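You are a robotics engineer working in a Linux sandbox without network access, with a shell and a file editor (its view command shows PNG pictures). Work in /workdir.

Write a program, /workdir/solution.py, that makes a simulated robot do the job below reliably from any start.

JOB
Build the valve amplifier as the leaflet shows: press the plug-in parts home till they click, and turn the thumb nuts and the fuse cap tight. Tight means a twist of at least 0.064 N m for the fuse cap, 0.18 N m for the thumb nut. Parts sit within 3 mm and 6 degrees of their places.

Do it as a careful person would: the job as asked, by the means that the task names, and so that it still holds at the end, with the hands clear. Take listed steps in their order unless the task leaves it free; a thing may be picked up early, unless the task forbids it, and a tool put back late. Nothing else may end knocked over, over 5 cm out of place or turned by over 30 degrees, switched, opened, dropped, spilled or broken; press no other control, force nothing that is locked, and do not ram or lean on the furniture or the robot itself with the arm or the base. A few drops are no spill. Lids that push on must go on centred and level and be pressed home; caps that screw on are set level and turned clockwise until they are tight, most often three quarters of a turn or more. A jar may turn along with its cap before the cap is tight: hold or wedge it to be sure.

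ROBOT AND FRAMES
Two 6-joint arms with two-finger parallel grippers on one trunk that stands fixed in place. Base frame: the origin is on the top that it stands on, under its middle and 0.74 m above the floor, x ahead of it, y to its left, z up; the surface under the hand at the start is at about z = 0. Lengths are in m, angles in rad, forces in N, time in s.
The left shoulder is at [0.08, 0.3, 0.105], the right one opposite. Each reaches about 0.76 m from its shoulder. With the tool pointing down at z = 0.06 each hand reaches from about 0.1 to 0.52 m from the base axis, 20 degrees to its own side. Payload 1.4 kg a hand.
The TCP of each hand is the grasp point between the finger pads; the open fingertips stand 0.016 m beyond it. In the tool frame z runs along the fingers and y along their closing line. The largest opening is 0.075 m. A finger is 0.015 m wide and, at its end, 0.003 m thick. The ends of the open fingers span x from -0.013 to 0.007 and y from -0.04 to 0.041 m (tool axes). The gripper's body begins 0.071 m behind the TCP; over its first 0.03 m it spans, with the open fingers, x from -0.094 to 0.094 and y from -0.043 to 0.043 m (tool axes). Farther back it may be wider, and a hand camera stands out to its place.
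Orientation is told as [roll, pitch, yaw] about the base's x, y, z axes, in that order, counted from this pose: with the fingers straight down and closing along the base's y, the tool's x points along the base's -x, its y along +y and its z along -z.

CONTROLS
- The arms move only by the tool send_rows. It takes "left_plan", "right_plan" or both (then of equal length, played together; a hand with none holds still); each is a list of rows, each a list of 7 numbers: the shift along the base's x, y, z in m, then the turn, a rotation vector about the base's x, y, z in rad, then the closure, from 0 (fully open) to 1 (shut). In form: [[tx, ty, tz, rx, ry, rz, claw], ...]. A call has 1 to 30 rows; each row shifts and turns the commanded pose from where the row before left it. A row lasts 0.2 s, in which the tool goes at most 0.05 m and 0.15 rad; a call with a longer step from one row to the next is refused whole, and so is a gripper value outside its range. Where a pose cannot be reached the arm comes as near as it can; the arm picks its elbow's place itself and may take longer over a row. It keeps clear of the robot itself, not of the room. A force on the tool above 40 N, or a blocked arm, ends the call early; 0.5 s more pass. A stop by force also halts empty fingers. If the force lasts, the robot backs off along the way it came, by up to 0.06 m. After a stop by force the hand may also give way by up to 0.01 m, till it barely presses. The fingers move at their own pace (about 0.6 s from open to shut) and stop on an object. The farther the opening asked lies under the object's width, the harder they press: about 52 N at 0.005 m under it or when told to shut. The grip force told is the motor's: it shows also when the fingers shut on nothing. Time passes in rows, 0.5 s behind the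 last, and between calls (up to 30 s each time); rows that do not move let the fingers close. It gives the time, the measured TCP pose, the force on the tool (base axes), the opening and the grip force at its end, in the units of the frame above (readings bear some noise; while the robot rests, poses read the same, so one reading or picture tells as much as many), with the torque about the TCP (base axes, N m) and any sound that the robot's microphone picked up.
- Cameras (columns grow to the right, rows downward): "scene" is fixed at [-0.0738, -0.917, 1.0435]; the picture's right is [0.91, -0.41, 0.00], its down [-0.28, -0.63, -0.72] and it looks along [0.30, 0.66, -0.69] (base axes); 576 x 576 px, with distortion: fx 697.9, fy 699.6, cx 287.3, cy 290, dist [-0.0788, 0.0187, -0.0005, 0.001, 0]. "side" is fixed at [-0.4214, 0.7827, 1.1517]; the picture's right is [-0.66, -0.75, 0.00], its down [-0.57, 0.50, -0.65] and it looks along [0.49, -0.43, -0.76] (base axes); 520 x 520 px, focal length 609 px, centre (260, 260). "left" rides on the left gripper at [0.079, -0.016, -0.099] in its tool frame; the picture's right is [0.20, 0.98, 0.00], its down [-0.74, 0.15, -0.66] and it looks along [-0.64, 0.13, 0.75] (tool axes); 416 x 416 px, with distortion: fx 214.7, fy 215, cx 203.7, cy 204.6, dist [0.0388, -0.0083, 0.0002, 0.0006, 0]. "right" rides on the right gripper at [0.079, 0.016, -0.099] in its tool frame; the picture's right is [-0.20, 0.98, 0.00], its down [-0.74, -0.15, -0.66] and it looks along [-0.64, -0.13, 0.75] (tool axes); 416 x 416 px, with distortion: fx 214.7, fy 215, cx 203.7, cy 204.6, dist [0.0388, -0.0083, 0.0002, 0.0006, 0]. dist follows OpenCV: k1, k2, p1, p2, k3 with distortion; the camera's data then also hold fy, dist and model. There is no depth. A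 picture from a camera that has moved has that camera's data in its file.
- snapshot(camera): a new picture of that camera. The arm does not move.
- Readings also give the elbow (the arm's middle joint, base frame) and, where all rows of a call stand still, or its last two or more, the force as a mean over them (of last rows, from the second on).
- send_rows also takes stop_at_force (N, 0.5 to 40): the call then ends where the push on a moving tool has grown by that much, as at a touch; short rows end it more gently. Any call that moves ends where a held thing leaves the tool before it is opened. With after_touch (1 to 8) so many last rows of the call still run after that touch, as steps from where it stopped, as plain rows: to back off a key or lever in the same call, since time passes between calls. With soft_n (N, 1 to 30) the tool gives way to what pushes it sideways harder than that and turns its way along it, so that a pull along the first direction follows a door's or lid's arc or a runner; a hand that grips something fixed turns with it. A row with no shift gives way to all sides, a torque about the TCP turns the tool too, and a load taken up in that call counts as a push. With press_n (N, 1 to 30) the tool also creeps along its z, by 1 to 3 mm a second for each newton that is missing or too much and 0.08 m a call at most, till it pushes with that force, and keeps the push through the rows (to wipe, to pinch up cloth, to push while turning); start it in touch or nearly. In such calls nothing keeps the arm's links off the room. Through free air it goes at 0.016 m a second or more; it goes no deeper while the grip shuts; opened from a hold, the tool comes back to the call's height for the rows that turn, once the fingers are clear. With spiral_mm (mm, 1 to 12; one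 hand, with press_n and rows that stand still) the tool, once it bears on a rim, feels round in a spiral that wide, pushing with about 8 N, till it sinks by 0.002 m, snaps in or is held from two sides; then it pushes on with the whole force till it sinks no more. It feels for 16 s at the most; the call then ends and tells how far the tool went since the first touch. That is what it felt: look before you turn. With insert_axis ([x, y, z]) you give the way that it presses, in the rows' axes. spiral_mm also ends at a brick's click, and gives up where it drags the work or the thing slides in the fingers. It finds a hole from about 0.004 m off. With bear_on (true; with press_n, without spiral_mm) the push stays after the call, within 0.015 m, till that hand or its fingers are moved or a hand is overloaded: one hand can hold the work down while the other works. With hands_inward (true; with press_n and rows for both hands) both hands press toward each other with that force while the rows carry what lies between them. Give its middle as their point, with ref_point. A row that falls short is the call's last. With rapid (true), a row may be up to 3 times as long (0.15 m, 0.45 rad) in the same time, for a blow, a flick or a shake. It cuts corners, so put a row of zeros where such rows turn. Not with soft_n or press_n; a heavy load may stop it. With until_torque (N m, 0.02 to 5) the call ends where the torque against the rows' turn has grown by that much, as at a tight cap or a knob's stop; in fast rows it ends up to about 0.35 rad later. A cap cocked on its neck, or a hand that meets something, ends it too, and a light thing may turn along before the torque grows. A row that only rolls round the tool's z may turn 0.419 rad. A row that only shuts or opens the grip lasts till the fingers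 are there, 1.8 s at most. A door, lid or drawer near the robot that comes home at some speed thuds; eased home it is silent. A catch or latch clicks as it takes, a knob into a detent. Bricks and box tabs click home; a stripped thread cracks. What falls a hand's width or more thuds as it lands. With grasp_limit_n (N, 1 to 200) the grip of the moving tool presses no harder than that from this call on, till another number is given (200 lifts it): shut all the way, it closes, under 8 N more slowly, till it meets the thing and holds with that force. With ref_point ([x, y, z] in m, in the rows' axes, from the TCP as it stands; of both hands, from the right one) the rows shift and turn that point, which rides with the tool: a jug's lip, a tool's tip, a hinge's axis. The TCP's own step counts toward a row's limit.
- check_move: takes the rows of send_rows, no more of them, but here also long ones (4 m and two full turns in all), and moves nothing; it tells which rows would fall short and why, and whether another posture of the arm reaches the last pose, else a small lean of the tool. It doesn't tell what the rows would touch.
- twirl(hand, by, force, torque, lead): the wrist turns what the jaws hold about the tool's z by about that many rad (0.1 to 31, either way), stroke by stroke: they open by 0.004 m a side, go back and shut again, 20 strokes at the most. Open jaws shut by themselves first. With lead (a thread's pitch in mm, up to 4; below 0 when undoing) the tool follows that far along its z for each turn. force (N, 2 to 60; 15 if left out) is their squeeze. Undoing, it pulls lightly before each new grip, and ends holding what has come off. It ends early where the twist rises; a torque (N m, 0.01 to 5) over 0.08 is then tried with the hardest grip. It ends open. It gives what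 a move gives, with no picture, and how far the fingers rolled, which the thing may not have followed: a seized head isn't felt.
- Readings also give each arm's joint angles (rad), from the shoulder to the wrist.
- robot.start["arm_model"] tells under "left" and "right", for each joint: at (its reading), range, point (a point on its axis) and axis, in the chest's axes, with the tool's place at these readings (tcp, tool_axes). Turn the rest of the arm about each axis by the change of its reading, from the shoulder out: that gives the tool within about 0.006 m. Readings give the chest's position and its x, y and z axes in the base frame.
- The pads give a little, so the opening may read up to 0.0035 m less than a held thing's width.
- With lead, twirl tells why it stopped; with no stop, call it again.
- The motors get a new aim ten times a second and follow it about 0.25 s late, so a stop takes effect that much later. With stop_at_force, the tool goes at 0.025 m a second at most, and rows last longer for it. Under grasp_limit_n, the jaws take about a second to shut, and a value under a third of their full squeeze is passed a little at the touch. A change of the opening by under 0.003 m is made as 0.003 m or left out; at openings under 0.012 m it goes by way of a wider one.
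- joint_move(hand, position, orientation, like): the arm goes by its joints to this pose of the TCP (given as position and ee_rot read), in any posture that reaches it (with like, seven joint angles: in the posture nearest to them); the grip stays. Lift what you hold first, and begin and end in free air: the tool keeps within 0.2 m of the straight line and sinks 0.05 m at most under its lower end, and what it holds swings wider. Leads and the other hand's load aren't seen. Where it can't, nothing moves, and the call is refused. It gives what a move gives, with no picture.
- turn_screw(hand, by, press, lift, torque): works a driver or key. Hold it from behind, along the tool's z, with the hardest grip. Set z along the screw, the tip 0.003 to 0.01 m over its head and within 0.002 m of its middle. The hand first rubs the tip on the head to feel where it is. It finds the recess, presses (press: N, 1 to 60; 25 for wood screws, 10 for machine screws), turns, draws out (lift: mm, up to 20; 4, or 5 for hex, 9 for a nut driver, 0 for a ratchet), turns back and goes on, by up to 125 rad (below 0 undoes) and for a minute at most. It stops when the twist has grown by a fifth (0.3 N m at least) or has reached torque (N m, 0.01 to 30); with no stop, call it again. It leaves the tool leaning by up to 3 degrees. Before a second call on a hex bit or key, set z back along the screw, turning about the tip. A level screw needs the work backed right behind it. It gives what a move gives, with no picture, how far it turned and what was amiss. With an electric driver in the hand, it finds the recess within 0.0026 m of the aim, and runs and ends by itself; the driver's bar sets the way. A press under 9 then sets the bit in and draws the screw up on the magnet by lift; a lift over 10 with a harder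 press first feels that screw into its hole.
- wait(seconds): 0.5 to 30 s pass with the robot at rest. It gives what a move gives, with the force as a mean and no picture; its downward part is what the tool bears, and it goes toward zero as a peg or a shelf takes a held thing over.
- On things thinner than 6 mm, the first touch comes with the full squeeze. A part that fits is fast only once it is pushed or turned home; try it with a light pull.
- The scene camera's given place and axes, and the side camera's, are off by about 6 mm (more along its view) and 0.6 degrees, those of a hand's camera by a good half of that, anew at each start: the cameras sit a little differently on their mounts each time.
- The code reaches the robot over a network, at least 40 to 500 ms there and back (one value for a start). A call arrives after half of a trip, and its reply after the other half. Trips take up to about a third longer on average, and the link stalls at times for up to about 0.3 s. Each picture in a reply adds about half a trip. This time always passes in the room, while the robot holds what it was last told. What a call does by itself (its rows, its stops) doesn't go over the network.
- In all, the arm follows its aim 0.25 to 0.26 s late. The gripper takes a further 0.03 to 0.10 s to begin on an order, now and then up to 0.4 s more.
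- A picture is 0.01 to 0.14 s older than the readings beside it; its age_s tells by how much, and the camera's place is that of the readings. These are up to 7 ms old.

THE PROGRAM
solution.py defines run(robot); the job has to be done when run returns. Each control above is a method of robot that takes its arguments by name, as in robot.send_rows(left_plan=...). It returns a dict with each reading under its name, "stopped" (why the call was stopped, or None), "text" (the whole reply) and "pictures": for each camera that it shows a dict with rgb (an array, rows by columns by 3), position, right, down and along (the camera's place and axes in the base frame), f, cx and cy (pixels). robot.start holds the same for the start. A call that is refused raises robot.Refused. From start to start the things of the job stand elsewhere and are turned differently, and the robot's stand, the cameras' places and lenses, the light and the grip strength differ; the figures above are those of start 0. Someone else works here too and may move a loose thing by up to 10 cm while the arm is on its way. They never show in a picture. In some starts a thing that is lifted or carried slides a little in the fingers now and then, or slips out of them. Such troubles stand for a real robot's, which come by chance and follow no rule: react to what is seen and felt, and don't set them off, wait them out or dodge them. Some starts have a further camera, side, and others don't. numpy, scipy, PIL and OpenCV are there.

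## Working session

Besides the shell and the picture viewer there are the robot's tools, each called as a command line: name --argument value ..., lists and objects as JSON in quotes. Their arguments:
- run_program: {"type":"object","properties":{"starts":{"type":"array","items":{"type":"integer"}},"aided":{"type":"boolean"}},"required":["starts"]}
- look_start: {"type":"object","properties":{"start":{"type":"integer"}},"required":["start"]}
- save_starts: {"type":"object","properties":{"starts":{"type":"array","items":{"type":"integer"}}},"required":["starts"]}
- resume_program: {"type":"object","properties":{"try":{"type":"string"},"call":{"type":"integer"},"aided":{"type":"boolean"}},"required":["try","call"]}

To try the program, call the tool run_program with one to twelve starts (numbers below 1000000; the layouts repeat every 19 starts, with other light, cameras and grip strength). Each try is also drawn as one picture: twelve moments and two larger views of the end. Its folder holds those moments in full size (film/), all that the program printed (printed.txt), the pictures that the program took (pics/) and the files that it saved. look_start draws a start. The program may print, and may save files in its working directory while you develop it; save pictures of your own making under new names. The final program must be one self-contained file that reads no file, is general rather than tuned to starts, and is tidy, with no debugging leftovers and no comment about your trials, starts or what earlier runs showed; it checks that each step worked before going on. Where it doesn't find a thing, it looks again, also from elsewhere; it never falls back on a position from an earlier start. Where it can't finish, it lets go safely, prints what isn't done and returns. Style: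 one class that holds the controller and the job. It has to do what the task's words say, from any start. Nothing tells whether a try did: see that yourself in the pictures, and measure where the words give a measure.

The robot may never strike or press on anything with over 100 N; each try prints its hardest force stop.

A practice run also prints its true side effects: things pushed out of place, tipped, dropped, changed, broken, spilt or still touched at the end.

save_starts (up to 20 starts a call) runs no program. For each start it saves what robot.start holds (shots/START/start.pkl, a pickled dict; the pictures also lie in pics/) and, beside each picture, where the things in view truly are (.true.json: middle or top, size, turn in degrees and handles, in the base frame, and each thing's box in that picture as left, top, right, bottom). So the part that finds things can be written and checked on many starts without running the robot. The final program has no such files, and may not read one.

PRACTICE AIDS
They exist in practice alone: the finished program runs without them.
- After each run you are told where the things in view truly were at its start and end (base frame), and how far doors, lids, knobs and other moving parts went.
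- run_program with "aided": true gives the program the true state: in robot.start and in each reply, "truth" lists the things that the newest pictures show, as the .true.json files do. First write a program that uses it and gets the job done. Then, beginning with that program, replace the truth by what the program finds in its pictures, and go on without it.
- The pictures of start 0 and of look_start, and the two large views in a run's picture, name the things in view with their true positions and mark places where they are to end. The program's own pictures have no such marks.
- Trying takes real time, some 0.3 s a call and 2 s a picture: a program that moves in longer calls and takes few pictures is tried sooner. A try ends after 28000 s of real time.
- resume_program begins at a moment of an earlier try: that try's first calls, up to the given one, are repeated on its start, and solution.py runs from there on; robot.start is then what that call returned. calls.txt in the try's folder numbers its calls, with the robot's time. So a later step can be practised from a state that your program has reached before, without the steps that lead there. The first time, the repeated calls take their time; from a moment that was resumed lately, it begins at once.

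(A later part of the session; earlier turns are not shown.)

```bash
cd /workdir; ls; wc -l src/* dev/*; cat build.sh lg.sh; cat src/00_head.py src/10_geometry.py src/20_things.py
```

```text
build.sh
dev
lg.sh
pics
runs
shots
solution.py
src
start0
v
      13 src/00_head.py
     169 src/10_geometry.py
     170 src/20_things.py
     238 src/30_vision.py
     218 src/35_find.py
     206 src/40_plan.py
     299 src/50_control.py
     151 src/55_find.py
     228 src/60_handle.py
     198 src/70_fit.py
      16 src/80_job.py
      32 dev/ba0.py
      27 dev/ba1.py
      21 dev/ba2.py
       0 dev/cal16.pkl
       3 dev/cal17.pkl
       0 dev/cal18.pkl
      77 dev/devlib.py
      22 dev/e1.py
      31 dev/e2.py
      60 dev/e3.py
      22 dev/f1.py
      26 dev/f2.py
      27 dev/f3.py
       6 dev/f3.sh
      18 dev/f4.py
       7 dev/f4b.py
      14 dev/f5.py
      19 dev/geo.py
      46 dev/hull.py
  160812 dev/hullv.pkl
      44 dev/kin1.py
      58 dev/kin2.py
      33 dev/kin3.py
      41 dev/kin4.py
      70 dev/lib0.py
      26 dev/m1.py
       5 dev/m2.py
      42 dev/mock.py
       9 dev/mosaic.py
       1 dev/occ.npy
      18 dev/poses18.pkl
      56 dev/poses18b.pkl
      11 dev/sheet.py
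       0 dev/states
      11 dev/t1.py
      15 dev/t2.py
      17 dev/t3.py
      12 dev/t4.py
      43 dev/use.py
      84 dev/views.pkl
     108 dev/vis0.py
       9 dev/x1.py
      15 dev/x10.py
      34 dev/x11.py
      18 dev/x12.py
      22 dev/x2.py
      17 dev/x3.py
      24 dev/x4.py
      14 dev/x5.py
      17 dev/x6.py
      32 dev/x7.py
      11 dev/x8.py
      12 dev/x9.py
      93 dev/xlib.py
      15 dev/zoom.py
  164213 total
#!/bin/bash
# usage: build.sh [experiment files]
cd /workdir
if [ -z "$1" ]; then cat src/*.py > solution.py; else cat src/*.py dev/devlib.py "$@" > solution.py; fi
python3 -c "import ast;ast.parse(open('/workdir/solution.py').read())" && wc -l solution.py
#!/bin/bash
# lg.sh NNN_startS [width]: the log from the survey's end on
sed -n '/CHECKPOINT survey/,$p' /workdir/runs/$1*/log.txt | grep -v "^   blob\|^  blob" | sed "s/array//g; s/np.float64//g; s/np.float32//g; s/  */ /g; s/[][(),']//g; s/tool err//; s/truth in chassis/TR/" | cut -c1-${2:-200}
"""Builds the valve amplifier of the leaflet with two arms."""
import itertools
import math
from types import SimpleNamespace as Record

import cv2
import numpy as np
from scipy.spatial.distance import cdist
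from scipy.spatial.transform import Rotation

MM = .001
DEG = math.pi / 180

# ---------------------------------------------------------------- rigid motions

X, Y, Z = np.eye(3)


def pose(R=None, p=(0, 0, 0)):
    T = np.eye(4)
    if R is not None:
        T[:3, :3] = R
    T[:3, 3] = p
    return T


def shift(x=0., y=0., z=0.):
    return pose(None, (x, y, z))


def turn(axis, angle):
    return pose(cv2.Rodrigues(np.asarray(axis, float) * angle)[0])


def inverse(T):
    return pose(T[:3, :3].T, -T[:3, :3].T @ T[:3, 3])


def from_twist(d):
    """Pose from a rotation vector and a shift."""
    return pose(cv2.Rodrigues(np.array(d[:3], float))[0], d[3:])


def to_twist(T):
    return np.r_[Rotation.from_matrix(T[:3, :3]).as_rotvec(), T[:3, 3]]


def apply(T, points):
    return np.asarray(points) @ T[:3, :3].T + T[:3, 3]


def unit(v):
    return v / (np.linalg.norm(v, axis=-1, keepdims=True) + 1e-12)


def along(axis, origin, side=X):
    """Pose at origin whose z is axis and whose x lies as near to side as it can."""
    z = unit(np.asarray(axis, float))
    y = np.cross(z, side)
    y = unit(y if np.linalg.norm(y) > .05 else np.cross(z, np.roll(side, 1)))
    return pose(np.c_[np.cross(y, z), y, z], origin)


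def planar(x, y, yaw):
    return shift(x, y) @ turn(Z, yaw)


def angle_between(a, b):
    return math.acos(np.clip(unit(a) @ unit(b), -1, 1))


# ---------------------------------------------------------------- the arms

HANDS = ("left", "right")
OTHER = {"left": "right", "right": "left"}
SIDE = {"left": 1, "right": -1}
ROOT = {hand: np.array([.06, .3 * SIDE[hand], .105]) for hand in HANDS}
DOWN = pose(np.diag([-1., 1, -1]))      # the tool, fingers down, at no roll, pitch or yaw
UPPER_ARM, FOREARM, WRIST, CRANK = .264, .2522, .0737, .2402
TCP = shift(.044, 0, .1666)             # seen from the last joint
OPEN = .075
# Joints: base turn, shoulder, elbow, wrist pitch, wrist swing, roll.
JOINT_AXES = np.array([Z, Y, Y, Y, -X, Z])
JOINT_STEPS = np.array([[0, 0, 0], [.02, 0, 0], [0, 0, UPPER_ARM], [0, 0, FOREARM],
                        [0, 0, WRIST], [0, 0, 0]])
JOINT_ZERO = np.array([0, 0, -CRANK, CRANK, 0, 0])
LOWER = np.array([-2.3, -1.2, .55, -1.5, -1.3, -2.02])
UPPER = np.array([2.3, 1.9, 2.95, 1.52, 1.3, 2.02])
BACKLASH = np.array([1.7, .6, 0, 0, 1.2, .6]) * 1e-3
CROSS = np.array([np.cross(np.eye(3), axis) for axis in JOINT_AXES])


def link_frames(root, q):
    """Frames of the six links and of the tool for joint angles q (..., 6)."""
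    angle = (np.asarray(q) + JOINT_ZERO)[..., None, None]
    steps = np.zeros(angle.shape[:-2] + (4, 4))
    steps[..., :3, :3] = np.eye(3) + np.sin(angle) * CROSS + (1 - np.cos(angle)) * (CROSS @ CROSS)
    steps[..., :3, 3] = JOINT_STEPS
    steps[..., 3, 3] = 1
    frames = [root @ steps[..., 0, :, :]]
    for j in range(1, 6):
        frames.append(frames[-1] @ steps[..., j, :, :])
    return np.stack(frames + [frames[-1] @ TCP], -3)


def joint_angles(root, T):
    """Elbow-up joint angles for tool poses T (..., 4, 4); NaN where out of reach."""
    T = inverse(root) @ T @ inverse(TCP)
    w, tool_x, tool_z = T[..., :3, 3], T[..., :3, 0], T[..., :3, 2]
    base = np.arctan2(w[..., 1], w[..., 0])
    out = np.stack([np.cos(base), np.sin(base), 0 * base], -1)
    left = np.cross(Z, out)
    swing = np.arcsin(np.clip((tool_z * left).sum(-1), -1, 1))
    pitch = np.arctan2((tool_z * out).sum(-1), tool_z[..., 2]) % (2 * np.pi)
    a = np.hypot(w[..., 0], w[..., 1]) - .02 - WRIST * np.sin(pitch)
    b = w[..., 2] - WRIST * np.cos(pitch)
    c = (a * a + b * b - UPPER_ARM ** 2 - FOREARM ** 2) / (2 * UPPER_ARM * FOREARM)
    bend = np.arccos(np.where(abs(c) <= 1, c, np.nan))
    shoulder = np.arctan2(a, b) - np.arctan2(FOREARM * np.sin(bend), UPPER_ARM + FOREARM * c)
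    zero_x = out * np.cos(pitch)[..., None] - Z * np.sin(pitch)[..., None]
    roll = np.arctan2((tool_x * np.cross(tool_z, zero_x)).sum(-1), (tool_x * zero_x).sum(-1))
    return np.stack([base, shoulder, bend + CRANK, pitch - shoulder - bend - CRANK, swing, roll], -1)


def joint_lines(frames):
    """Direction of, and a point on, each joint's axis."""
    return np.einsum("...jab,jb->...ja", frames[..., :6, :3, :3], JOINT_AXES), frames[..., :6, :3, 3]


def gravity_load(root, q):
    """Moment of the hand's weight about each joint, per newton."""
    frames = link_frames(root, q)
    axes, points = joint_lines(frames)
    middle = frames[..., 5, :3, 3] + .04 * frames[..., 5, :3, 2]
    return (axes * np.cross(middle[..., None, :] - points, -Z)).sum(-1)


def joint_margin(q):
    """How far the nearest joint is from its limit; negative beyond it or out of reach."""
    return np.nan_to_num(np.minimum(q - LOWER, UPPER - q).min(-1), nan=-1)


# The robot as balls: rows of x, y, z, radius in mm.
FINGER_SECTIONS = [(13, -5, 5, 3.4), (7, -11, 6, 4.5), (0, -17, 6, 6), (-8, -25, 7, 8),  # z, x from,
                   (-17, -34, 7, 10.5), (-28, -45, 8, 14), (-41, -60, 9, 20), (-57, -94, 10, 26)]  # to, thickness


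def finger_balls():
    balls = []
    for z, x0, x1, thick in FINGER_SECTIONS:
        count = int(np.clip((x1 - x0) / thick + 1, 3, 6))
        balls += [(x, thick / 2, z, thick / 2 + .5) for x in np.linspace(x0 + thick / 2, x1 - thick / 2, count)]
    return np.array(balls) * MM


def hand_balls(hand):
    y = -16 * SIDE[hand]
    palm = [(x, side, -80, 17) for x in (-80, -55, -30, -5) for side in (-29, 0, 29)]
    motor = [(-44, 0, z, 33) for z in (-105, -135, -165)] + [(-78, side, -102, 18) for side in (-15, 15)]
    camera = [(88, y, -106, 25)] + [(x, y * (x + 44) / 127, -134 + (x + 44) * .22, 12) for x in (0, 20, 40, 60)]
    return np.array(palm + motor + camera) * MM


FINGER_BALLS = finger_balls()
HAND_BALLS = {hand: hand_balls(hand) for hand in HANDS}
LINK_BALLS = np.array([  # link, then a ball in its frame
    (0, 0, 0, -70, 48), (0, 10, 0, -35, 48), (1, 0, 0, 0, 52), (1, 0, 0, 50, 44), (1, 0, 0, 95, 40),
    (1, 0, 0, 135, 40), (1, 0, 0, 175, 40), (1, 0, 0, 215, 46), (2, 0, 0, 0, 56), (2, -50, 0, 10, 46),
    (2, -50, 0, 55, 46), (2, -40, 0, 95, 42), (2, -30, 0, 135, 40), (2, -18, 0, 175, 40), (2, -5, 0, 215, 40),
    (3, 0, 0, 0, 46), (3, -25, 0, 35, 38), (3, -62, 0, 74, 42)])


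def robot_balls(hand, frames, width, load=None):
    """Centres (..., n, 3) and radii of the balls of an arm: links, hand, fingers, then the load."""
    finger = FINGER_BALLS + [0, width / 2, 0, 0]
    tool = np.vstack([HAND_BALLS[hand], finger, finger * [1, -1, 1, 1]] + ([] if load is None else [load]))
    links = frames[..., LINK_BALLS[:, 0], :3, :]
    on_links = np.einsum("...nab,nb->...na", links[..., :3], LINK_BALLS[:, 1:4] * MM) + links[..., 3]
    on_tool = tool[:, :3] @ np.swapaxes(frames[..., 6, :3, :3], -1, -2) + frames[..., 6, None, :3, 3]
    return np.concatenate([on_links, on_tool], -2), np.r_[LINK_BALLS[:, 4] * MM, tool[:, 3]]



# ---------------------------------------------------------------- the things

COLOURS = dict(  # of the ends or the top, and of the sides
    mat=[(65, 90, 105)] * 2, plate=[(160, 150, 130)] * 2, red=[(95, 30, 25), (60, 22, 26)],
    white=[(215, 205, 175), (135, 125, 100)], brass=[(140, 120, 55), (105, 88, 38)],
    copper=[(170, 125, 50), (130, 92, 35)], steel=[(150, 140, 120), (115, 107, 90)],
    brown=[(60, 45, 33), (38, 32, 25)], black=[(36, 36, 31), (22, 22, 19)], gold=[(125, 100, 40), (62, 56, 29)],
    cream=[(155, 153, 125), (85, 88, 75)], scarlet=[(110, 40, 33), (50, 23, 25)], blue=[(32, 54, 98)] * 2,
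    grey=[(46, 60, 67)] * 2, core=[(52, 53, 45)] * 2, pins=[(63, 68, 65)] * 2, tin=[(102, 104, 92)] * 2,
    orange=[(160, 90, 55), (110, 58, 35)], wood=[(150, 110, 60), (90, 66, 38)], paper=[(185, 175, 150)] * 2)


def shape(tubes=(), boxes=(), spacing=2):
    """A thing as tubes (x, y, inner and outer radius, foot, top, colour) and boxes (corner, corner, colour) in mm.

    Tubes of glass are solid but do not show.
    """
    shows = np.array([item[-1] != "glass" for item in tubes], bool)
    colours = [COLOURS[item[-1]] for item in list(tubes) + list(boxes) if item[-1] != "glass"]
    tubes = np.array([item[:6] for item in tubes], float).reshape(-1, 6) * MM
    boxes = np.array([item[:2] for item in boxes], float).reshape(-1, 2, 3) * MM
    corners = [(x + s * r, y + s * r, z) for x, y, _, r, z0, z1 in tubes for s, z in ((-1, z0), (1, z1))]
    corners = np.vstack([np.reshape(corners, (-1, 3)), boxes.reshape(-1, 3)])
    low, high = corners.min(0), corners.max(0)
    return Record(solid=tubes, tubes=tubes[shows], boxes=boxes, colours=np.array(colours, float), spacing=spacing * MM,
                  middle=(low + high) / 2, half=(high - low) / 2)


def turned(*rings):
    """A round part from rings (inner and outer radius, foot, top, colour); its z points up once it is fitted."""
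    return shape([(0, 0) + ring for ring in rings])


def valve(length):
    return turned((0, 6.5, 0, 13.5, "pins"), (0, 10.7, 7, length - 7, "glass"), (0, 7, length - 7, length, "glass"),
                  (0, 8.2, 13.5, length - 10, "core"), (0, 5.5, length - 10, length - 7, "core"))


PLATE = 52
BOTH = (-1, 1)
CHASSIS = shape(
    [tube for s in BOTH for tube in (
        (s * 88, -45, 0, 13.3, PLATE, 59, "white"), (s * 29.3, -45, 0, 13.3, PLATE, 59, "white"),
        (s * 62.2, 11.4, 18, 20, PLATE, 60.5, "brass"), (s * 118.4, 75.6, 0, 2.9, PLATE, 103.4, "steel"),
        (s * 145.4, -45, 0, 5, PLATE, 89, "copper"), (s * 145.4, -45, 0, 3, 89, 103, "steel"),
        (s * 58.1, -91.9, 0, 3, PLATE, 65.2, "steel"))]
    + [(0, 11.4, 9.4, 16.9, PLATE, 62.9, "brown"), (-135.2, 11.4, 0, 6.7, PLATE, 71.8, "black")],
    [((-157.4, -107.2, PLATE - .1), (157.4, 107.2, PLATE), "plate"), ((-165, -115, 12), (165, 115, 48.5), "red"),
     ((-43.8, 49.4, PLATE), (43.8, 105.4, 108.5), "black")], spacing=4.5)

WELLS = [(-65, -30, 9.7), (0, -30, 7.4), (0, 30, 7.4), (65, -30, 7.4), (65, 30, 7.4)]
FUSE_IN_RACK = shift(-.065, .03, .008)
LEAFLET_LEAN = turn(Y, 30 * DEG)
TABLE = np.array([(-.09, -.65), (.8, .65)])     # about its middle

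SHAPES = {
    "chassis": CHASSIS,
    "transformer": turned((3.4, 28, 0, 13, "black"), (3.4, 28, 13, 28.5, "gold"), (3.4, 28, 28.5, 42, "black")),
    "nut": turned((3.3, 7, 0, 3.5, "gold"), (3.3, 12.6, 3.5, 14, "gold"), (0, 3.3, 13.5, 13.6, "black")),
    "fuse": turned((0, 3, 0, 32, "cream")),
    "fuse cap": turned((0, 11.2, 0, 23.5, "scarlet")),
    "rectifier": turned((0, 9, 0, 11, "core"), (0, 16, 11, 27, "brown"), (0, 14.8, 27, 80, "glass"), (0, 9, 80, 88, "glass"),
                        (0, 10.5, 27, 79, "core"), (0, 7, 79, 82, "core")),
    "capacitor": turned((0, 17, 0, 11, "blue"), (0, 17.6, 11, 51.8, "blue"), (0, 13.5, 51.8, 52, "grey")),
    "input valve": valve(54),
    "output valve": valve(77),
    "can": turned((12, 13.5, 0, 49, "tin"), (6, 13.5, 49, 50, "tin"), (0, 12, 1, 48.5, "black")),
    "guard": shape([], [((-158, -23, 0), (158, 23, 5), "orange")], spacing=4),
    "knob": turned((0, 13.7, 0, 17.5, "cream"), (0, 12.5, 17.5, 19, "cream"), (0, 8.8, 19, 19.2, "gold")),
    "rack": shape([(x, y, 0, r, 18, 18.1, "brown") for x, y, r in WELLS] + [(-65, 30, 4, 9.7, 18, 24, "wood")],
                  [((-95, -60, 0), (95, 60, 18), "wood")], spacing=4),
    "cradle": shape([], [((-65, -20, 0), (65, 20, 14), "wood")] + [((x - 6, y - 4, 0), (x + 6, y + 4, 22), "wood")
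                                                                  for x in (-58, 58) for y in (-28, 28)]),
    "leaflet": shape([], [((0, -210, 0), (175, 210, 297), "paper")], spacing=8),
    "stand": shape([(0, 0, 0, 52, 0, 45, "black"), (0, 0, 0, 40, 45, 110, "black"), (-22, 0, 0, 38, 110, 200, "black"),
                    (-65, 0, 0, 45, 200, 330, "black"), (-140, 0, 0, 75, 330, 900, "black")],
                   [((16, y - 104, 0), (104, y + 104, 4), "black") for y in (-300, 300)]),
    "room": shape([], [((800, -900, 0), (900, 900, 900), "paper")] + [((-400, y - 50, 0), (900, y + 50, 900), "paper")
                                                                      for y in (-840, 840)]),
}


def part(width, hold, heights, sweep, places, fix=None, inset=0, glass=False):
    """How a part is fitted, in mm: its width; the TCP's height over its foot; the heights at which its foot meets its
    place, comes to rest, and is home; how far it is slid about to find the way in; its places on the chassis; and what
    makes it fast. A long part is taken off the mat at inset from its foot.
    """
    entry, rest, seat = np.array(heights) * MM
    return Record(width=width * MM, hold=hold * MM, entry=entry, rest=rest, seat=seat, sweep=sweep * MM,
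                  places=np.array(places) * MM, fix=fix, inset=inset * MM, glass=glass)


def pair(x, y):
    return [(x, y), (-x, y)]


PARTS = {
    "transformer": part(56, 23, (106, 52, 52), 2.5, pair(118.4, 75.6)),
    "nut": part(25, 19, (106, 100, 94), 2.5, pair(118.4, 75.6) + pair(145.4, -45), "screw"),
    "fuse": part(6, 38, (71.8, 52, 52), 2.5, [(-135.2, 11.4)]),
    "fuse cap": part(22, 24, (72.5, 67, 64), 3, [(-135.2, 11.4)], "screw"),
    "rectifier": part(29.5, 48, (62.9, 53, 52), 3, [(0, 11.4)], "press", 19, True),
    "capacitor": part(35, 42, (60.5, 53, 52), 3, pair(62.2, 11.4), "press", 15),
    "input valve": part(21, 41, (59, 54, 53), 4, pair(29.3, -45), "press", 14, True),
    "output valve": part(21, 44, (59, 54, 53), 4, pair(88, -45), "press", 14, True),
    "can": part(26.5, 41, (107, 59, 59), 2, pair(29.3, -45), "press", 13),
    "guard": part(46, 9, (106, 89, 89), 2.5, [(0, -45)]),
    "knob": part(27, 21, (65.2, 54, 53), 3, pair(58.1, -91.9), "press"),
}
THREADS = {"nut": Record(pitch=MM, squeeze=45, torque=.25), "fuse cap": Record(pitch=MM, squeeze=30, torque=.12)}
ROUND = [kind for kind in PARTS if kind not in ("fuse", "guard")]      # the parts that stand or lie on the mat
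STEPS = [(kind, number) for kind in PARTS for number in range(min(len(PARTS[kind].places), 2))]
STEPS[-2:-2] = [("nut", 2), ("nut", 3)]


def thing(kind, T):
    return Record(kind=kind, shape=SHAPES[kind], T=T, fitted=False, known_end=False, gain=0., rivals=[])


def centre(item):
    return apply(item.T, item.shape.middle)


def lies(item):
    return abs(item.T[2, 2]) < .7


def solids_of(things):
    """Things as rounded boxes: the motion into each one's frame, its half sizes and its corner radius."""
    frames, sizes = [], []
    for item in things:
        into = inverse(item.T)
        for x, y, _, r, z0, z1 in item.shape.solid:
            frames.append(shift(-x, -y, -(z0 + z1) / 2) @ into)
            sizes.append((r, r, (z1 - z0) / 2, r))
        for low, high in item.shape.boxes:
            frames.append(shift(*-(low + high) / 2) @ into)
            sizes.append((*(high - low) / 2, 0))
    return Record(frames=np.reshape(frames, (-1, 4, 4)), sizes=np.reshape(sizes, (-1, 4)))


def gap_to_solids(centres, radii, solids, far=.05):
    """Distance of each ball from the nearest solid, up to far."""
    flat, radii = centres.reshape(-1, 3), np.broadcast_to(radii, centres.shape[:-1]).ravel()
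    gap = np.full(len(flat), far)
    if len(solids.sizes):
        middles = -np.einsum("nba,nb->na", solids.frames[:, :3, :3], solids.frames[:, :3, 3])
        ball, solid = np.nonzero(cdist(flat, middles) - np.linalg.norm(solids.sizes[:, :3], axis=1) < (far + radii)[:, None])
        frames, sizes = solids.frames[solid], solids.sizes[solid]
        out = abs(np.einsum("nab,nb->na", frames[:, :3, :3], flat[ball]) + frames[:, :3, 3]) - sizes[:, :3]
        side = np.hypot(*np.maximum(out[:, :2] + sizes[:, 3:], 0).T) - sizes[:, 3]
        np.minimum.at(gap, ball, np.hypot(np.maximum(side, 0), np.maximum(out[:, 2], 0)) - radii[ball])
    return gap.reshape(centres.shape[:-1])


def balls_of(item):
    """Balls (x, y, z, radius) that fill a part, in its own frame."""
    balls = []
    for _, _, _, r, z0, z1 in item.shape.solid:
        small = min(r, max((z1 - z0) / 2, 3 * MM))
        ring = [(0, 0)] if small > .7 * r else [((r - small) * math.cos(a), (r - small) * math.sin(a))
                                                for a in np.arange(8) * np.pi / 4]
        count = int(max(z1 - z0 - 2 * small, 0) / small + 1.9)
        balls += [(x, y, z, small) for x, y in ring for z in np.linspace(z0 + small, z1 - small, count)]
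    for low, high in item.shape.boxes:
        balls += [(x, y, (low[2] + high[2]) / 2, 5 * MM) for x in np.linspace(low[0] + 4 * MM, high[0] - 4 * MM, 22)
                  for y in (low[1] + 4 * MM, high[1] - 4 * MM)]
    return np.array(balls)
wc: dev/states: Is a directory
```

```bash
cd /workdir; cat src/40_plan.py
```

```text
# ---------------------------------------------------------------- planning and calibration

LEVERS = np.array([.5, .6, .45, .28, .22, .14])     # how far each joint moves the hand at most, per radian


def between(a, b, step=.02):
    """Postures from a to b, so near together that nothing on the arm jumps by more than step."""
    return np.linspace(a, b, int(np.linalg.norm((b - a) * LEVERS) * 1.3 / step) + 2)


def find_way(free, start, goal, random):
    """Corners of a way from one posture to another on which free(postures) holds, or None."""
    def clear(a, b):
        return free(between(a, b)).all()

    def trace(tree, index):
        return [] if index is None else trace(tree, tree[index][1]) + [tree[index][0]]

    def grow(tree, target):
        index = int(np.argmin([np.linalg.norm((q - target) * LEVERS) for q, _ in tree]))
        line = between(tree[index][0], target)
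        count = int(np.argmin(np.r_[free(line), False]))
        if count == len(line) or count > 2:
            tree.append((line[count - 1 if count == len(line) else count - 2], index))
        return count == len(line)

    if clear(start, goal):
        return [start, goal]
    trees = [(start, None)], [(goal, None)]
    for attempt in range(300):
        first, second = trees[attempt % 2], trees[1 - attempt % 2]
        target = start + (goal - start) * random.random() + random.normal(size=6) * min(.25 + attempt / 80, .9)
        grow(first, np.clip(target - [0, .25, .15, 0, 0, 0], LOWER + .1, UPPER - .1))
        if grow(second, first[-1][0]):
            way = trace(trees[0], len(trees[0]) - 1) + trace(trees[1], len(trees[1]) - 1)[-2::-1]
            for _ in range(2):
                dense = [q for a, b in zip(way, way[1:]) for q in between(a, b, .12)[:-1]] + way[-1:]
                way, index = dense[:1], 0
                while index < len(dense) - 1:
                    index = next(k for k in range(len(dense) - 1, index, -1) if k == index + 1 or clear(dense[index], dense[k]))
                    way.append(dense[index])
                way.reverse()
            return way
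    return None


def rows_along(hand, aims, pace=1.):
    """Rows that take the commanded joint angles through these aims, starting and ending gently."""
    def rows(q):
        T = link_frames(pose(None, ROOT[hand]), q)[:, 6]
        return np.c_[np.diff(T[:, :3, 3], axis=0),
                     Rotation.from_matrix(T[1:, :3, :3] @ T[:-1, :3, :3].transpose(0, 2, 1)).as_rotvec()]

    aims = np.vstack([between(a, b, .01)[:-1] for a, b in zip(aims, aims[1:])] + [aims[-1]])
    fine = rows(aims)
    needed = np.max([np.linalg.norm(fine[:, :3], axis=1) / .048, np.linalg.norm(fine[:, 3:], axis=1) / .145,
                     abs(np.diff(aims, axis=0)).max(1) / .25], axis=0)
    time = np.r_[0, np.cumsum(needed / pace + 1e-9)]
    for count in itertools.count(1):
        steps = np.minimum(np.minimum(np.arange(count), np.arange(count)[::-1]) + 1, 2.5) / 2.5
        if steps.sum() >= time[-1]:
            marks = np.r_[0, steps.cumsum()] * time[-1] / steps.sum()
            return list(rows(np.array([np.interp(marks, time, joint) for joint in aims.T]).T))


def grasp(height, lean=0., depth=0.):
    """The tool in a part's frame: it points at the axis at this height, leans from it, and stays back by depth."""
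    return shift(z=height) @ turn(Y, lean) @ DOWN @ shift(z=-depth)


def turns(count=24):
    return np.array([turn(Z, angle) for angle in np.arange(count) * 2 * np.pi / count])


def shifts(direction, lengths):
    return np.array([pose(None, direction * length) for length in lengths])


def spins(kind):
    """The turns about its z that leave a part as it is."""
    return turns(2 if kind == "guard" else 30)


def top_grasps(kind):
    """Grasps along a part's axis, leaning more or less, and what each costs."""
    leans = np.array([0, -8, 8, -15, 16, 24, 32]) * DEG
    offsets = np.array([0, -30, 30, -58, 58, -85, 85] if kind == "guard" else [0]) * MM
    return (np.array([shift(x) @ grasp(PARTS[kind].hold, lean) for x in offsets for lean in leans]),
            np.add.outer((offsets / .05) ** 2, 5 * abs(leans)).ravel())


def meeting_grasps(giver, grip, kind, grasps, costs):
    """The taker's grasps with its fingers across the giver's, so that each hand centres the part one way, and their costs."""
    def hand_at(hand, T, stages):
        balls = [robot_balls(hand, np.tile(T @ shift(z=-back), (7, 1, 1)), PARTS[kind].width + spare) for back, spare in stages]
        return [np.concatenate([part[len(LINK_BALLS):] for part in parts]) for parts in zip(*balls)]

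    across = 0 if kind == "guard" else math.atan2(grip[1, 1], grip[1, 0])
    grasps = np.vstack([turn(Z, across + half) @ grasps for half in (0, np.pi)])
    costs = np.tile(np.array(costs, float), 2)
    giving = hand_at(giver, np.eye(4), ((0, 0), (0, .014), (.012, .014), (.03, .014)))
    for k, held in enumerate(grasps):
        centres, radii = hand_at(OTHER[giver], grip @ held, ((0, 0), (0, .022), (.02, .022)))
        gaps = (cdist(centres, giving[0]) - giving[1]).min(1) - radii
        costs[k] += np.inf if gaps.min() < MM else (np.maximum(1 - gaps / (.004 + radii), 0) ** 2).sum() / 6
    return grasps, costs


def side_grasps(heights, tilts, rolls):
    """Grasps across a lying part, whose x is up, and what each costs. A tilt is an angle and whether the hand is turned round."""
    options = list(itertools.product(heights, tilts, rolls))
    return (np.array([turn(Z, roll * DEG) @ grasp(height, (90 + tilt) * DEG) @ turn(Z, np.pi * back)
                      for height, (tilt, back), roll in options]),
            np.array([(tilt / 50) ** 2 + (roll / 20) ** 2 for _, (tilt, _), roll in options]))


def foot_grasps(kind):
    """Grasps by the foot of a lying part, which leave its top free for the other hand."""
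    return side_grasps([PARTS[kind].inset], [(0, 0), (15, 0), (-15, 0), (28, 0), (30, 1), (40, 1)], (0, -10, 10, -20, 20))


def all_round(kind, grasps, costs):
    """These grasps from all sides."""
    return (spins(kind)[:, None] @ grasps).reshape(-1, 4, 4), np.tile(costs, len(spins(kind)))


def any_grasps(item):
    """Grasps that are good enough to move a part to a better spot."""
    middle = item.shape.middle[2]
    if lies(item):
        heights = middle + (middle - 14 * MM) * np.array([0, -.5, .5, -1, 1])
        grasps, costs = side_grasps(heights, itertools.product(range(-40, 41, 10), (0, 1)), range(-32, 33, 8))
        return grasps, costs + np.repeat(abs(heights - middle) * 15, len(costs) // 5)
    leans = np.arange(-40, 41, 10)
    grasps = np.array([grasp(max(middle, 2 * middle - 16 * MM), lean * DEG, 4 * MM) for lean in leans])
    return all_round(item.kind, grasps, (leans / 35) ** 2)


def clear_of_mat(tools, width):
    """How far each tool pose has to stay back for its fingers to clear the mat."""
    fingers = FINGER_BALLS[:9] + [0, width / 2, 0, 0]
    fingers = np.vstack([fingers, fingers * [1, -1, 1, 1]])
    lowest = (tools[:, 2, :3] @ fingers[:, :3].T - fingers[:, 3]).min(1) + tools[:, 2, 3]
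    return np.maximum(1.5 * MM - lowest, 0) / -tools[:, 2, 2]


# What differs between an arm and its readings: the root's pose, the joints' zeros, the camera's seat, and sag.
MOUNT = {"left": from_twist([-.5987, -.4877, 1.3038, .079, -.0164, -.0994]),
         "right": from_twist([-.5147, -.6322, 1.6907, .079, .0164, -.0994])}
MODEL_SPREAD = np.array([.012] * 3 + [.008] * 3 + [.02] * 3 + [.05] * 3 + [.004] * 3 + [.002, .002, .006]
                        + [1e-6, .05, .05, .15, .15, .15])
CHASSIS_SPREAD = np.array([.02, .02, .02])          # turn, x, y
VIEW_NOISE = np.array([.0012] * 3 + [.0003] * 3)    # of a camera's pose, beyond the model


def arm_model(hand, values):
    return Record(root=pose(None, ROOT[hand]) @ from_twist(values[:6]), zero=values[6:12],
                  mount=MOUNT[hand] @ from_twist(values[12:18]), sag=values[18:])


def true_angles(model, motor, way=0):
    return motor + model.zero + model.sag * gravity_load(model.root, motor) - BACKLASH * way


def motor_angles(model, q, way=0):
    return q - model.zero - model.sag * gravity_load(model.root, q - model.zero) + BACKLASH * way


def seen_from(frame, axes, points):
    """Twists in a frame of turns about these lines."""
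    R = frame[:3, :3]
    return np.c_[axes @ R, np.cross(axes, frame[:3, 3] - points) @ R].T


def camera_slopes(hand, values, motor, way, chassis):
    """A hand camera's pose, and how it moves against the chassis with both arms' models and the chassis' pose."""
    model = arm_model(hand, values.reshape(-1)[:48].reshape(2, 24)[HANDS.index(hand)])
    frames = link_frames(model.root, true_angles(model, motor, way))
    T = frames[6] @ model.mount
    joints = seen_from(T, *joint_lines(frames))
    slides = np.r_[np.zeros((3, 3)), T[:3, :3].T]
    own = np.hstack([seen_from(T, np.eye(3), ROOT[hand]), slides, joints, np.eye(6), joints * gravity_load(model.root, motor)])
    both = [own, 0 * own] if hand == "left" else [0 * own, own]
    return T, np.hstack(both + [-seen_from(T, Z[None], chassis[:3, 3]), -slides[:, :2]])


def view_weight(told):
    """Information on a camera's pose from its picture, less what the model of the arm cannot follow."""
    return np.linalg.inv(np.linalg.inv(told + np.eye(6)) + np.diag(VIEW_NOISE ** 2))


def fit_models(sights, guess, values):
    """Both arms' models and the chassis' pose from sights of it; gives the values, that pose and their covariance."""
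    prior = 1 / np.r_[MODEL_SPREAD, MODEL_SPREAD, CHASSIS_SPREAD] ** 2
    for round_ in range(5):
        chassis = shift(*values[49:]) @ guess @ turn(Z, values[48])
        H, g = np.diag(prior), -prior * values
        for sight in sights:
            T, J = camera_slopes(sight.hand, values, sight.motor, sight.way, chassis)
            error = to_twist(inverse(T) @ chassis @ sight.T)
            weight = sight.weight / (1 + (round_ > 1) * error @ sight.weight @ error / 30)
            H, g = H + J.T @ weight @ J, g + J.T @ weight @ error
        values = values + np.linalg.solve(H, g)
    return values, shift(*values[49:]) @ guess @ turn(Z, values[48]), np.linalg.inv(H)
```

```bash
cd /workdir; cat src/50_control.py
```

```text
class Trouble(Exception):
    """A step that did not work."""


PARKED = {hand: np.array([.5 * SIDE[hand], -.35, 1.55, 1.2, 0, 0]) for hand in HANDS}
FRICTION = np.array([.8, 2.7, 2.3, 7, 7.5, 8.5]) * 1e-3      # how far each joint trails its command
STIFFNESS = np.array([450, 450, 450, 10, 10, 10])            # N m per radian


class Builder:
    """The controller of both arms, and the job."""

    def __init__(self, robot):
        self.robot = robot
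        self.random = np.random.default_rng(0)
        self.things = [thing("stand", np.eye(4))]
        self.mats = dict.fromkeys(robot.start["pictures"], MAT)
        self.cameras = {name: given_pose(picture) for name, picture in robot.start["pictures"].items() if name not in HANDS}
        self.lenses = {name: lens_of(picture) for name, picture in robot.start["pictures"].items()}
        self.arms = {hand: Record(model=arm_model(hand, np.zeros(24)), trim=np.eye(4), motor=None, way=np.zeros(6),
                                  claw=0., load=None, grip=None) for hand in HANDS}
        self.clicked, self.fitted = False, {}
        self.reply = self.read(robot.start)
        for arm in self.arms.values():
            arm.aim = arm.motor

    # ------------------------------------------------------------ the state of the arms

    def read(self, reply):
        self.clicked |= "snap" in reply["text"] or "click" in reply["text"]
        for hand, arm in self.arms.items():
            j, s = reply[hand + "_joint angles"], -SIDE[hand]
            motor = np.array([s * j[0], j[1], j[3], j[4], s * (np.pi / 2 - j[5]), s * j[6]])
            R = Rotation.from_euler("xyz", reply[hand + "_ee_rot"]).as_matrix()
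            from_pose = joint_angles(pose(None, ROOT[hand]), pose(R @ DOWN[:3, :3], reply[hand + "_position"]))
            if (abs(from_pose - motor) < .02).all():
                motor = (motor + from_pose) / 2
            if arm.motor is not None:
                arm.way = np.where(abs(motor - arm.motor) > .003, np.sign(motor - arm.motor), arm.way)
            arm.motor, arm.width = motor, reply[hand + "_width"]
            arm.force, arm.torque = np.array(reply[hand + "_contact_force"]), np.array(reply[hand + "_ft_torque"])
            if arm.load:
                arm.load.T = self.tool(hand) @ arm.grip
        return reply

    def posture(self, hand):
        arm = self.arms[hand]
        return true_angles(arm.model, arm.motor, arm.way)

    def root(self, hand):
        return self.arms[hand].trim @ self.arms[hand].model.root

    def tool(self, hand):
        return link_frames(self.root(hand), self.posture(hand))[6]

    def reach(self, hand, T):
        return joint_angles(self.root(hand), T)

    def reach_or_fail(self, hand, T):
        q = self.reach(hand, T)
        if np.isnan(q).any():
            raise Trouble(f"out of the {hand} arm's reach")
        return q

    def balls(self, hand, q=None, width=None, load=None):
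        q = self.posture(hand) if q is None else q
        return robot_balls(hand, link_frames(self.root(hand), q), self.arms[hand].width if width is None else width, load)

    def load_balls(self, item, grip):
        if item is None:
            return None
        balls = balls_of(item)
        return np.c_[apply(grip, balls[:, :3]), balls[:, 3]]

    def surroundings(self, skip=()):
        """The solids that stand about, without the loads and the things to skip."""
        skip = [id(item) for item in list(skip) + [arm.load for arm in self.arms.values()]]
        return solids_of([item for item in self.things if id(item) not in skip])

    def gaps(self, hand, postures, solids, width=None, load=None, other=None, floor=0.):
        """Distance of each of the arm's balls from the mat, the solids, the arm and other balls; -1 out of reach."""
        postures = np.asarray(postures)
        valid = joint_margin(postures - self.arms[hand].model.zero) > 0
        centres, radii = self.balls(hand, postures[valid], width, load)
        links = len(LINK_BALLS)
        least = np.minimum(gap_to_solids(centres, radii, solids), centres[..., 2] - radii - floor * (radii < .005))
        own = np.linalg.norm(centres[:, links:, None] - centres[:, None, :12], axis=-1) - radii[links:, None] - radii[:12]
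        least[:, links:] = np.minimum(least[:, links:], own.min(2))
        if other is not None:
            apart = (cdist(centres.reshape(-1, 3), other[0]) - other[1]).min(1)
            least = np.minimum(least, apart.reshape(least.shape) - radii)
        gaps = np.full(postures.shape[:-1] + (len(radii) - 3,), -1.)
        gaps[valid] = least[:, 3:]
        return gaps

    def clearance(self, *arguments, **options):
        return self.gaps(*arguments, **options).min(-1)

    def is_clear(self, hand, postures, margin):
        """Whether these postures keep a margin from everything, with the other arm parked."""
        parked = self.balls(OTHER[hand], PARKED[OTHER[hand]], OPEN)
        return self.clearance(hand, postures, self.surroundings(), other=parked) > margin

    def other_balls(self, hand):
        other = self.arms[OTHER[hand]]
        return self.balls(OTHER[hand], load=self.load_balls(other.load, other.grip))

    # ------------------------------------------------------------ moving

    def send(self, hand, rows, **options):
        """Plays rows of shifts and turns with the hand's present closure; tells whether they ran to their end."""
        rows = [[float(v) for v in row] + [float(self.arms[hand].claw)] for row in rows]
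        for first in range(0, len(rows), 30):
            self.reply = self.read(self.robot.send_rows(**{hand + "_plan": rows[first:first + 30]}, **options))
            if self.reply["stopped"]:
                return False
        return True

    def drive(self, hand, *legs, pace=1., rest=0, touch=False, **options):
        """Goes through legs of postures, leading each joint by what its friction takes.

        In free air the command is then known from where the arm got to; in touch it is kept as it was given.
        """
        arm = self.arms[hand]
        aim, way, rows = arm.aim, arm.way, []
        at = true_angles(arm.model, aim - way * FRICTION, way)
        for leg in legs:
            aims = [aim]
            for q in leg:
                moves = abs(q - at) > FRICTION / 3
                way, at = np.where(moves, np.sign(q - at), way), np.where(moves, q, at)
                aims.append(motor_angles(arm.model, at, way) + way * FRICTION)
            aim, rows = aims[-1], rows + rows_along(hand, aims, pace)
        done = self.send(hand, rows + [np.zeros(6)] * rest, **options)
        if not done:
            arm.aim = arm.motor
        else:
            arm.way, arm.aim = way, aim if touch else arm.motor + way * FRICTION
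        return done

    def travel(self, hand, goal, margin=.012, rest=0):
        """Goes round everything to a posture."""
        arm = self.arms[hand]
        solids, load, balls = self.surroundings(), self.load_balls(arm.load, arm.grip), self.other_balls(hand)
        start, width = self.posture(hand), max(arm.width, OPEN * (1 - arm.claw))
        ends = self.clearance(hand, [start, goal], solids, width, load, balls)

        def free(postures):
            away = np.linalg.norm((postures[:, None] - [start, goal]) * LEVERS, axis=-1)
            needed = np.minimum(margin, (ends - .002 + .1 * away).min(1))
            return self.clearance(hand, postures, solids, width, load, balls) > needed

        way = find_way(free, start, goal, self.random)
        if way is None:
            raise Trouble(f"no free way for the {hand} arm")
        if not self.drive(hand, *[[q] for q in way[1:]], rest=rest):
            raise Trouble(f"the {hand} arm was stopped: {self.reply['stopped']}")

    def park(self, hand):
        if abs(self.posture(hand) - PARKED[hand]).max() > .1:
            self.travel(hand, PARKED[hand], .02)

    def line(self, hand, start, end, step=.015):
        """Postures that take the tool straight from one pose to another."""
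        motion = to_twist(inverse(start) @ end)
        count = int(max(np.linalg.norm(motion[3:]) / step, np.linalg.norm(motion[:3]) / .14)) + 1
        return self.reach_or_fail(hand, np.array([start @ from_twist(motion * k / count) for k in range(1, count + 1)]))

    def glide(self, hand, T, step=.015, **options):
        return self.drive(hand, self.line(hand, self.tool(hand), T, step), **options)

    def settle(self, hand, T, tip=0., within=.7 * MM, tries=3):
        """Corrects the tool till the point that lies tip beyond it rests where this pose puts it."""
        for _ in range(tries):
            q, now = self.posture(hand), self.tool(hand)
            point, error = apply(now, tip * Z), apply(T, tip * Z) - apply(now, tip * Z)
            if np.linalg.norm(to_twist(inverse(now) @ T)[:3]) > 1.2 * DEG or np.linalg.norm(error) > 5 * MM:
                self.glide(hand, T, rest=1)
            elif np.linalg.norm(error) > within:
                axes, points = joint_lines(link_frames(self.root(hand), q))
                q[:3] += np.linalg.solve(np.cross(axes, point - points)[:3].T, error)
                self.drive(hand, [q], rest=1)

    def bear(self, hand, T, force, tip=None, pace=.15):
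        """Goes to a pose with the joints led so far that a point of the tool, or the held part's foot, pushes with a force."""
        q = self.reach_or_fail(hand, T)
        axes, points = joint_lines(link_frames(self.root(hand), q))
        tip = self.arms[hand].grip[:, 3] if tip is None else tip
        lead = np.cross(axes, (T @ tip)[:3] - points) @ force / STIFFNESS
        return self.drive(hand, [np.clip(q + lead, LOWER - .01, UPPER + .01)], pace=pace, rest=1, touch=True)

    def set_fingers(self, hand, width, **options):
        self.arms[hand].claw = float(np.clip(1 - width / OPEN, 0, 1))
        self.send(hand, [np.zeros(6)], **options)

    # ------------------------------------------------------------ looking

    def look(self, camera):
        picture = self.robot.snapshot(camera=camera)["pictures"][camera]
        T = self.tool(camera) @ self.arms[camera].model.mount if camera in HANDS else self.cameras[camera]
        centres, radii = (np.concatenate(part) for part in zip(*map(self.balls, HANDS)))
        lens, image = lens_of(picture), cv2.GaussianBlur(picture["rgb"].astype(np.float32), (0, 0), .6)
        mask = free_of(lens, len(image), apply(inverse(T), centres), radii)
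        mask[int(.69 * len(mask)):] *= camera not in HANDS
        self.mats[camera] = mat_tint(image, mask, self.mats[camera])
        return Record(image=image, lens=lens, T=T, mask=mask, mat=self.mats[camera])

    def look_from(self, hand, posture, margin=.015):
        self.park(OTHER[hand])
        self.travel(hand, posture, margin, rest=2)
        return self.look(hand)

    def about(self, item):
        """The things that may show beside this one."""
        return [other for other in self.things if other is not item and other.kind != "room"]

    def lookouts(self, hand, lowest, count, farthest=.48):
        """Postures drawn by chance that keep the hand above a height, and its camera's poses there."""
        q = self.random.uniform([-2, -.7, .7, .2, -.9, -1.9], [2, 1.1, 2.6, 1.4, .9, 1.9], (count, 6))
        frames = link_frames(self.root(hand), q)
        cameras = frames[:, 6] @ self.arms[hand].model.mount
        good = (frames[:, 6, 2, 3] > lowest) & (cameras[:, 2, 3] > lowest + .02) & (frames[:, 6, 2, 2] < -.2)
        good &= (frames[:, 6, 0, 3] > .02) & (frames[:, 6, 0, 3] < farthest)
        return q[good], cameras[good]

    def in_sight(self, hand, cameras, points):
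        """Points in the frames of these camera poses, and whether they show beyond the fingers."""
        local = (points.reshape(-1, 3) - cameras[:, None, :3, 3]) @ cameras[:, :3, :3]
        local = local.reshape(len(cameras), *points.shape)
        u, v = np.moveaxis(local[..., :2] / np.maximum(local[..., 2:], 1e-3), -1, 0)
        return local, (abs(u) < .85) & (v > -.85) & ((v < -.15) | ((u > -.25) & (u < .15) & (v < .3)))

    def find_chassis(self):
        """Finds the chassis and the table roughly in the fixed cameras."""
        for swing in (1, 0, -1):
            for hand in HANDS:
                self.drive(hand, [PARKED[hand] * [swing, 1, 1, 1, 1, 1]])
            for camera in self.cameras:
                view = self.look(camera)
                fits = [fit_edges(thing("chassis", T), [view], [], T, [.01, .01, .1, .03, .03, .005], (8, 5, 3, 2, 2))
                        for T in chassis_guesses(view)]
                best = max(fits, key=lambda fit: fit.share * fit.count)
                if best.share > .55 and best.count > 300:
                    self.chassis = thing("chassis", planar(*best.T[:2, 3], math.atan2(best.T[1, 0], best.T[0, 0])))
                    self.room = thing("room", shift(y=table_middle(view)))
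                    self.things += [self.chassis, self.room]
                    self.things += [thing("leaflet", self.room.T @ shift(.53, .12 * side) @ LEAFLET_LEAN) for side in BOTH]
                    return
        raise Trouble("the chassis is not to be seen")

    def calibrate(self, count=10):
        """Learns how each arm truly stands, and where the chassis is, from views of it in many postures."""
        guess, sights = self.chassis.T, []
        values, _, covariance = fit_models(sights, guess, np.zeros(51))
        marks = plane_grid((-.15, -.1), (.16, .11), .05, PLATE * MM).reshape(-1, 3)
        for hand in HANDS:
            for _ in range(2 * count):
                seen = sum(sight.hand == hand for sight in sights)
                if seen == count:
                    break
                self.travel(hand, self.best_lookout(hand, apply(self.chassis.T, marks), values, covariance, seen),
                            .035 if seen < 3 else .02, rest=2)
                view, arm = self.look(hand), self.arms[hand]
                J = camera_slopes(hand, values, arm.motor, arm.way, self.chassis.T)[1]
                doubt = J @ covariance @ J.T
                T = self.chassis.T
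                if np.trace(doubt[:3, :3]) > .015 ** 2:
                    T = search_edges(view, self.chassis, [], view.T, 1.5 * doubt, self.random)
                fit = fit_edges(thing("chassis", T), [view], [], view.T, [.05] * 3 + [.02] * 3, (12, 8, 5, 3, 2, 2))
                if fit.share > .55 and fit.count > 150:
                    sights.append(Record(hand=hand, motor=arm.motor, way=arm.way, T=inverse(fit.T) @ view.T,
                                         weight=view_weight(fit.told * 100 / fit.count)))
                    values, self.chassis.T, covariance = fit_models(sights, guess, values)
                    for name, own in zip(HANDS, values[:48].reshape(2, 24)):
                        self.arms[name].model = arm_model(name, own)
            else:
                raise Trouble(f"the {hand} camera does not make out the chassis")
            self.travel(hand, PARKED[hand], .02)

    def best_lookout(self, hand, marks, values, covariance, seen):
        """A clear posture not far off whose view of the marks would tell much about the arm."""
        postures, cameras = self.lookouts(hand, .19 if seen < 3 else .155, 20000)
        local, shown = self.in_sight(hand, cameras, marks)
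        worth = (shown / np.linalg.norm(local, axis=-1)).sum(1) * (shown.mean(1) > (.7 if seen < 2 else .4))
        some = self.random.permutation(np.argsort(-worth)[:150])[:80]
        some = some[self.clearance(hand, postures[some], self.surroundings(), other=self.balls(OTHER[hand])) > .04]
        gains = []
        for k in some:
            points = local[k][shown[k]]
            g = np.vstack([np.c_[np.tile(axis, (len(points), 1)), -points[:, :2] @ axis / points[:, 2]] / points[:, 2:]
                           for axis in np.eye(2)]) * self.lenses[hand].f[0]
            slopes = np.c_[np.cross(np.vstack([points, points]), g), g]
            J = camera_slopes(hand, values, postures[k], 0, self.chassis.T)[1]
            gain = np.linalg.slogdet(np.eye(6) + view_weight(slopes.T @ slopes) @ J @ covariance @ J.T)[1]
            gains.append(gain - 2 * np.linalg.norm((postures[k] - self.posture(hand)) * LEVERS))
        if not gains:
            raise Trouble(f"the {hand} camera cannot get a view of the chassis")
        return postures[some[int(np.argmax(gains))]]
```

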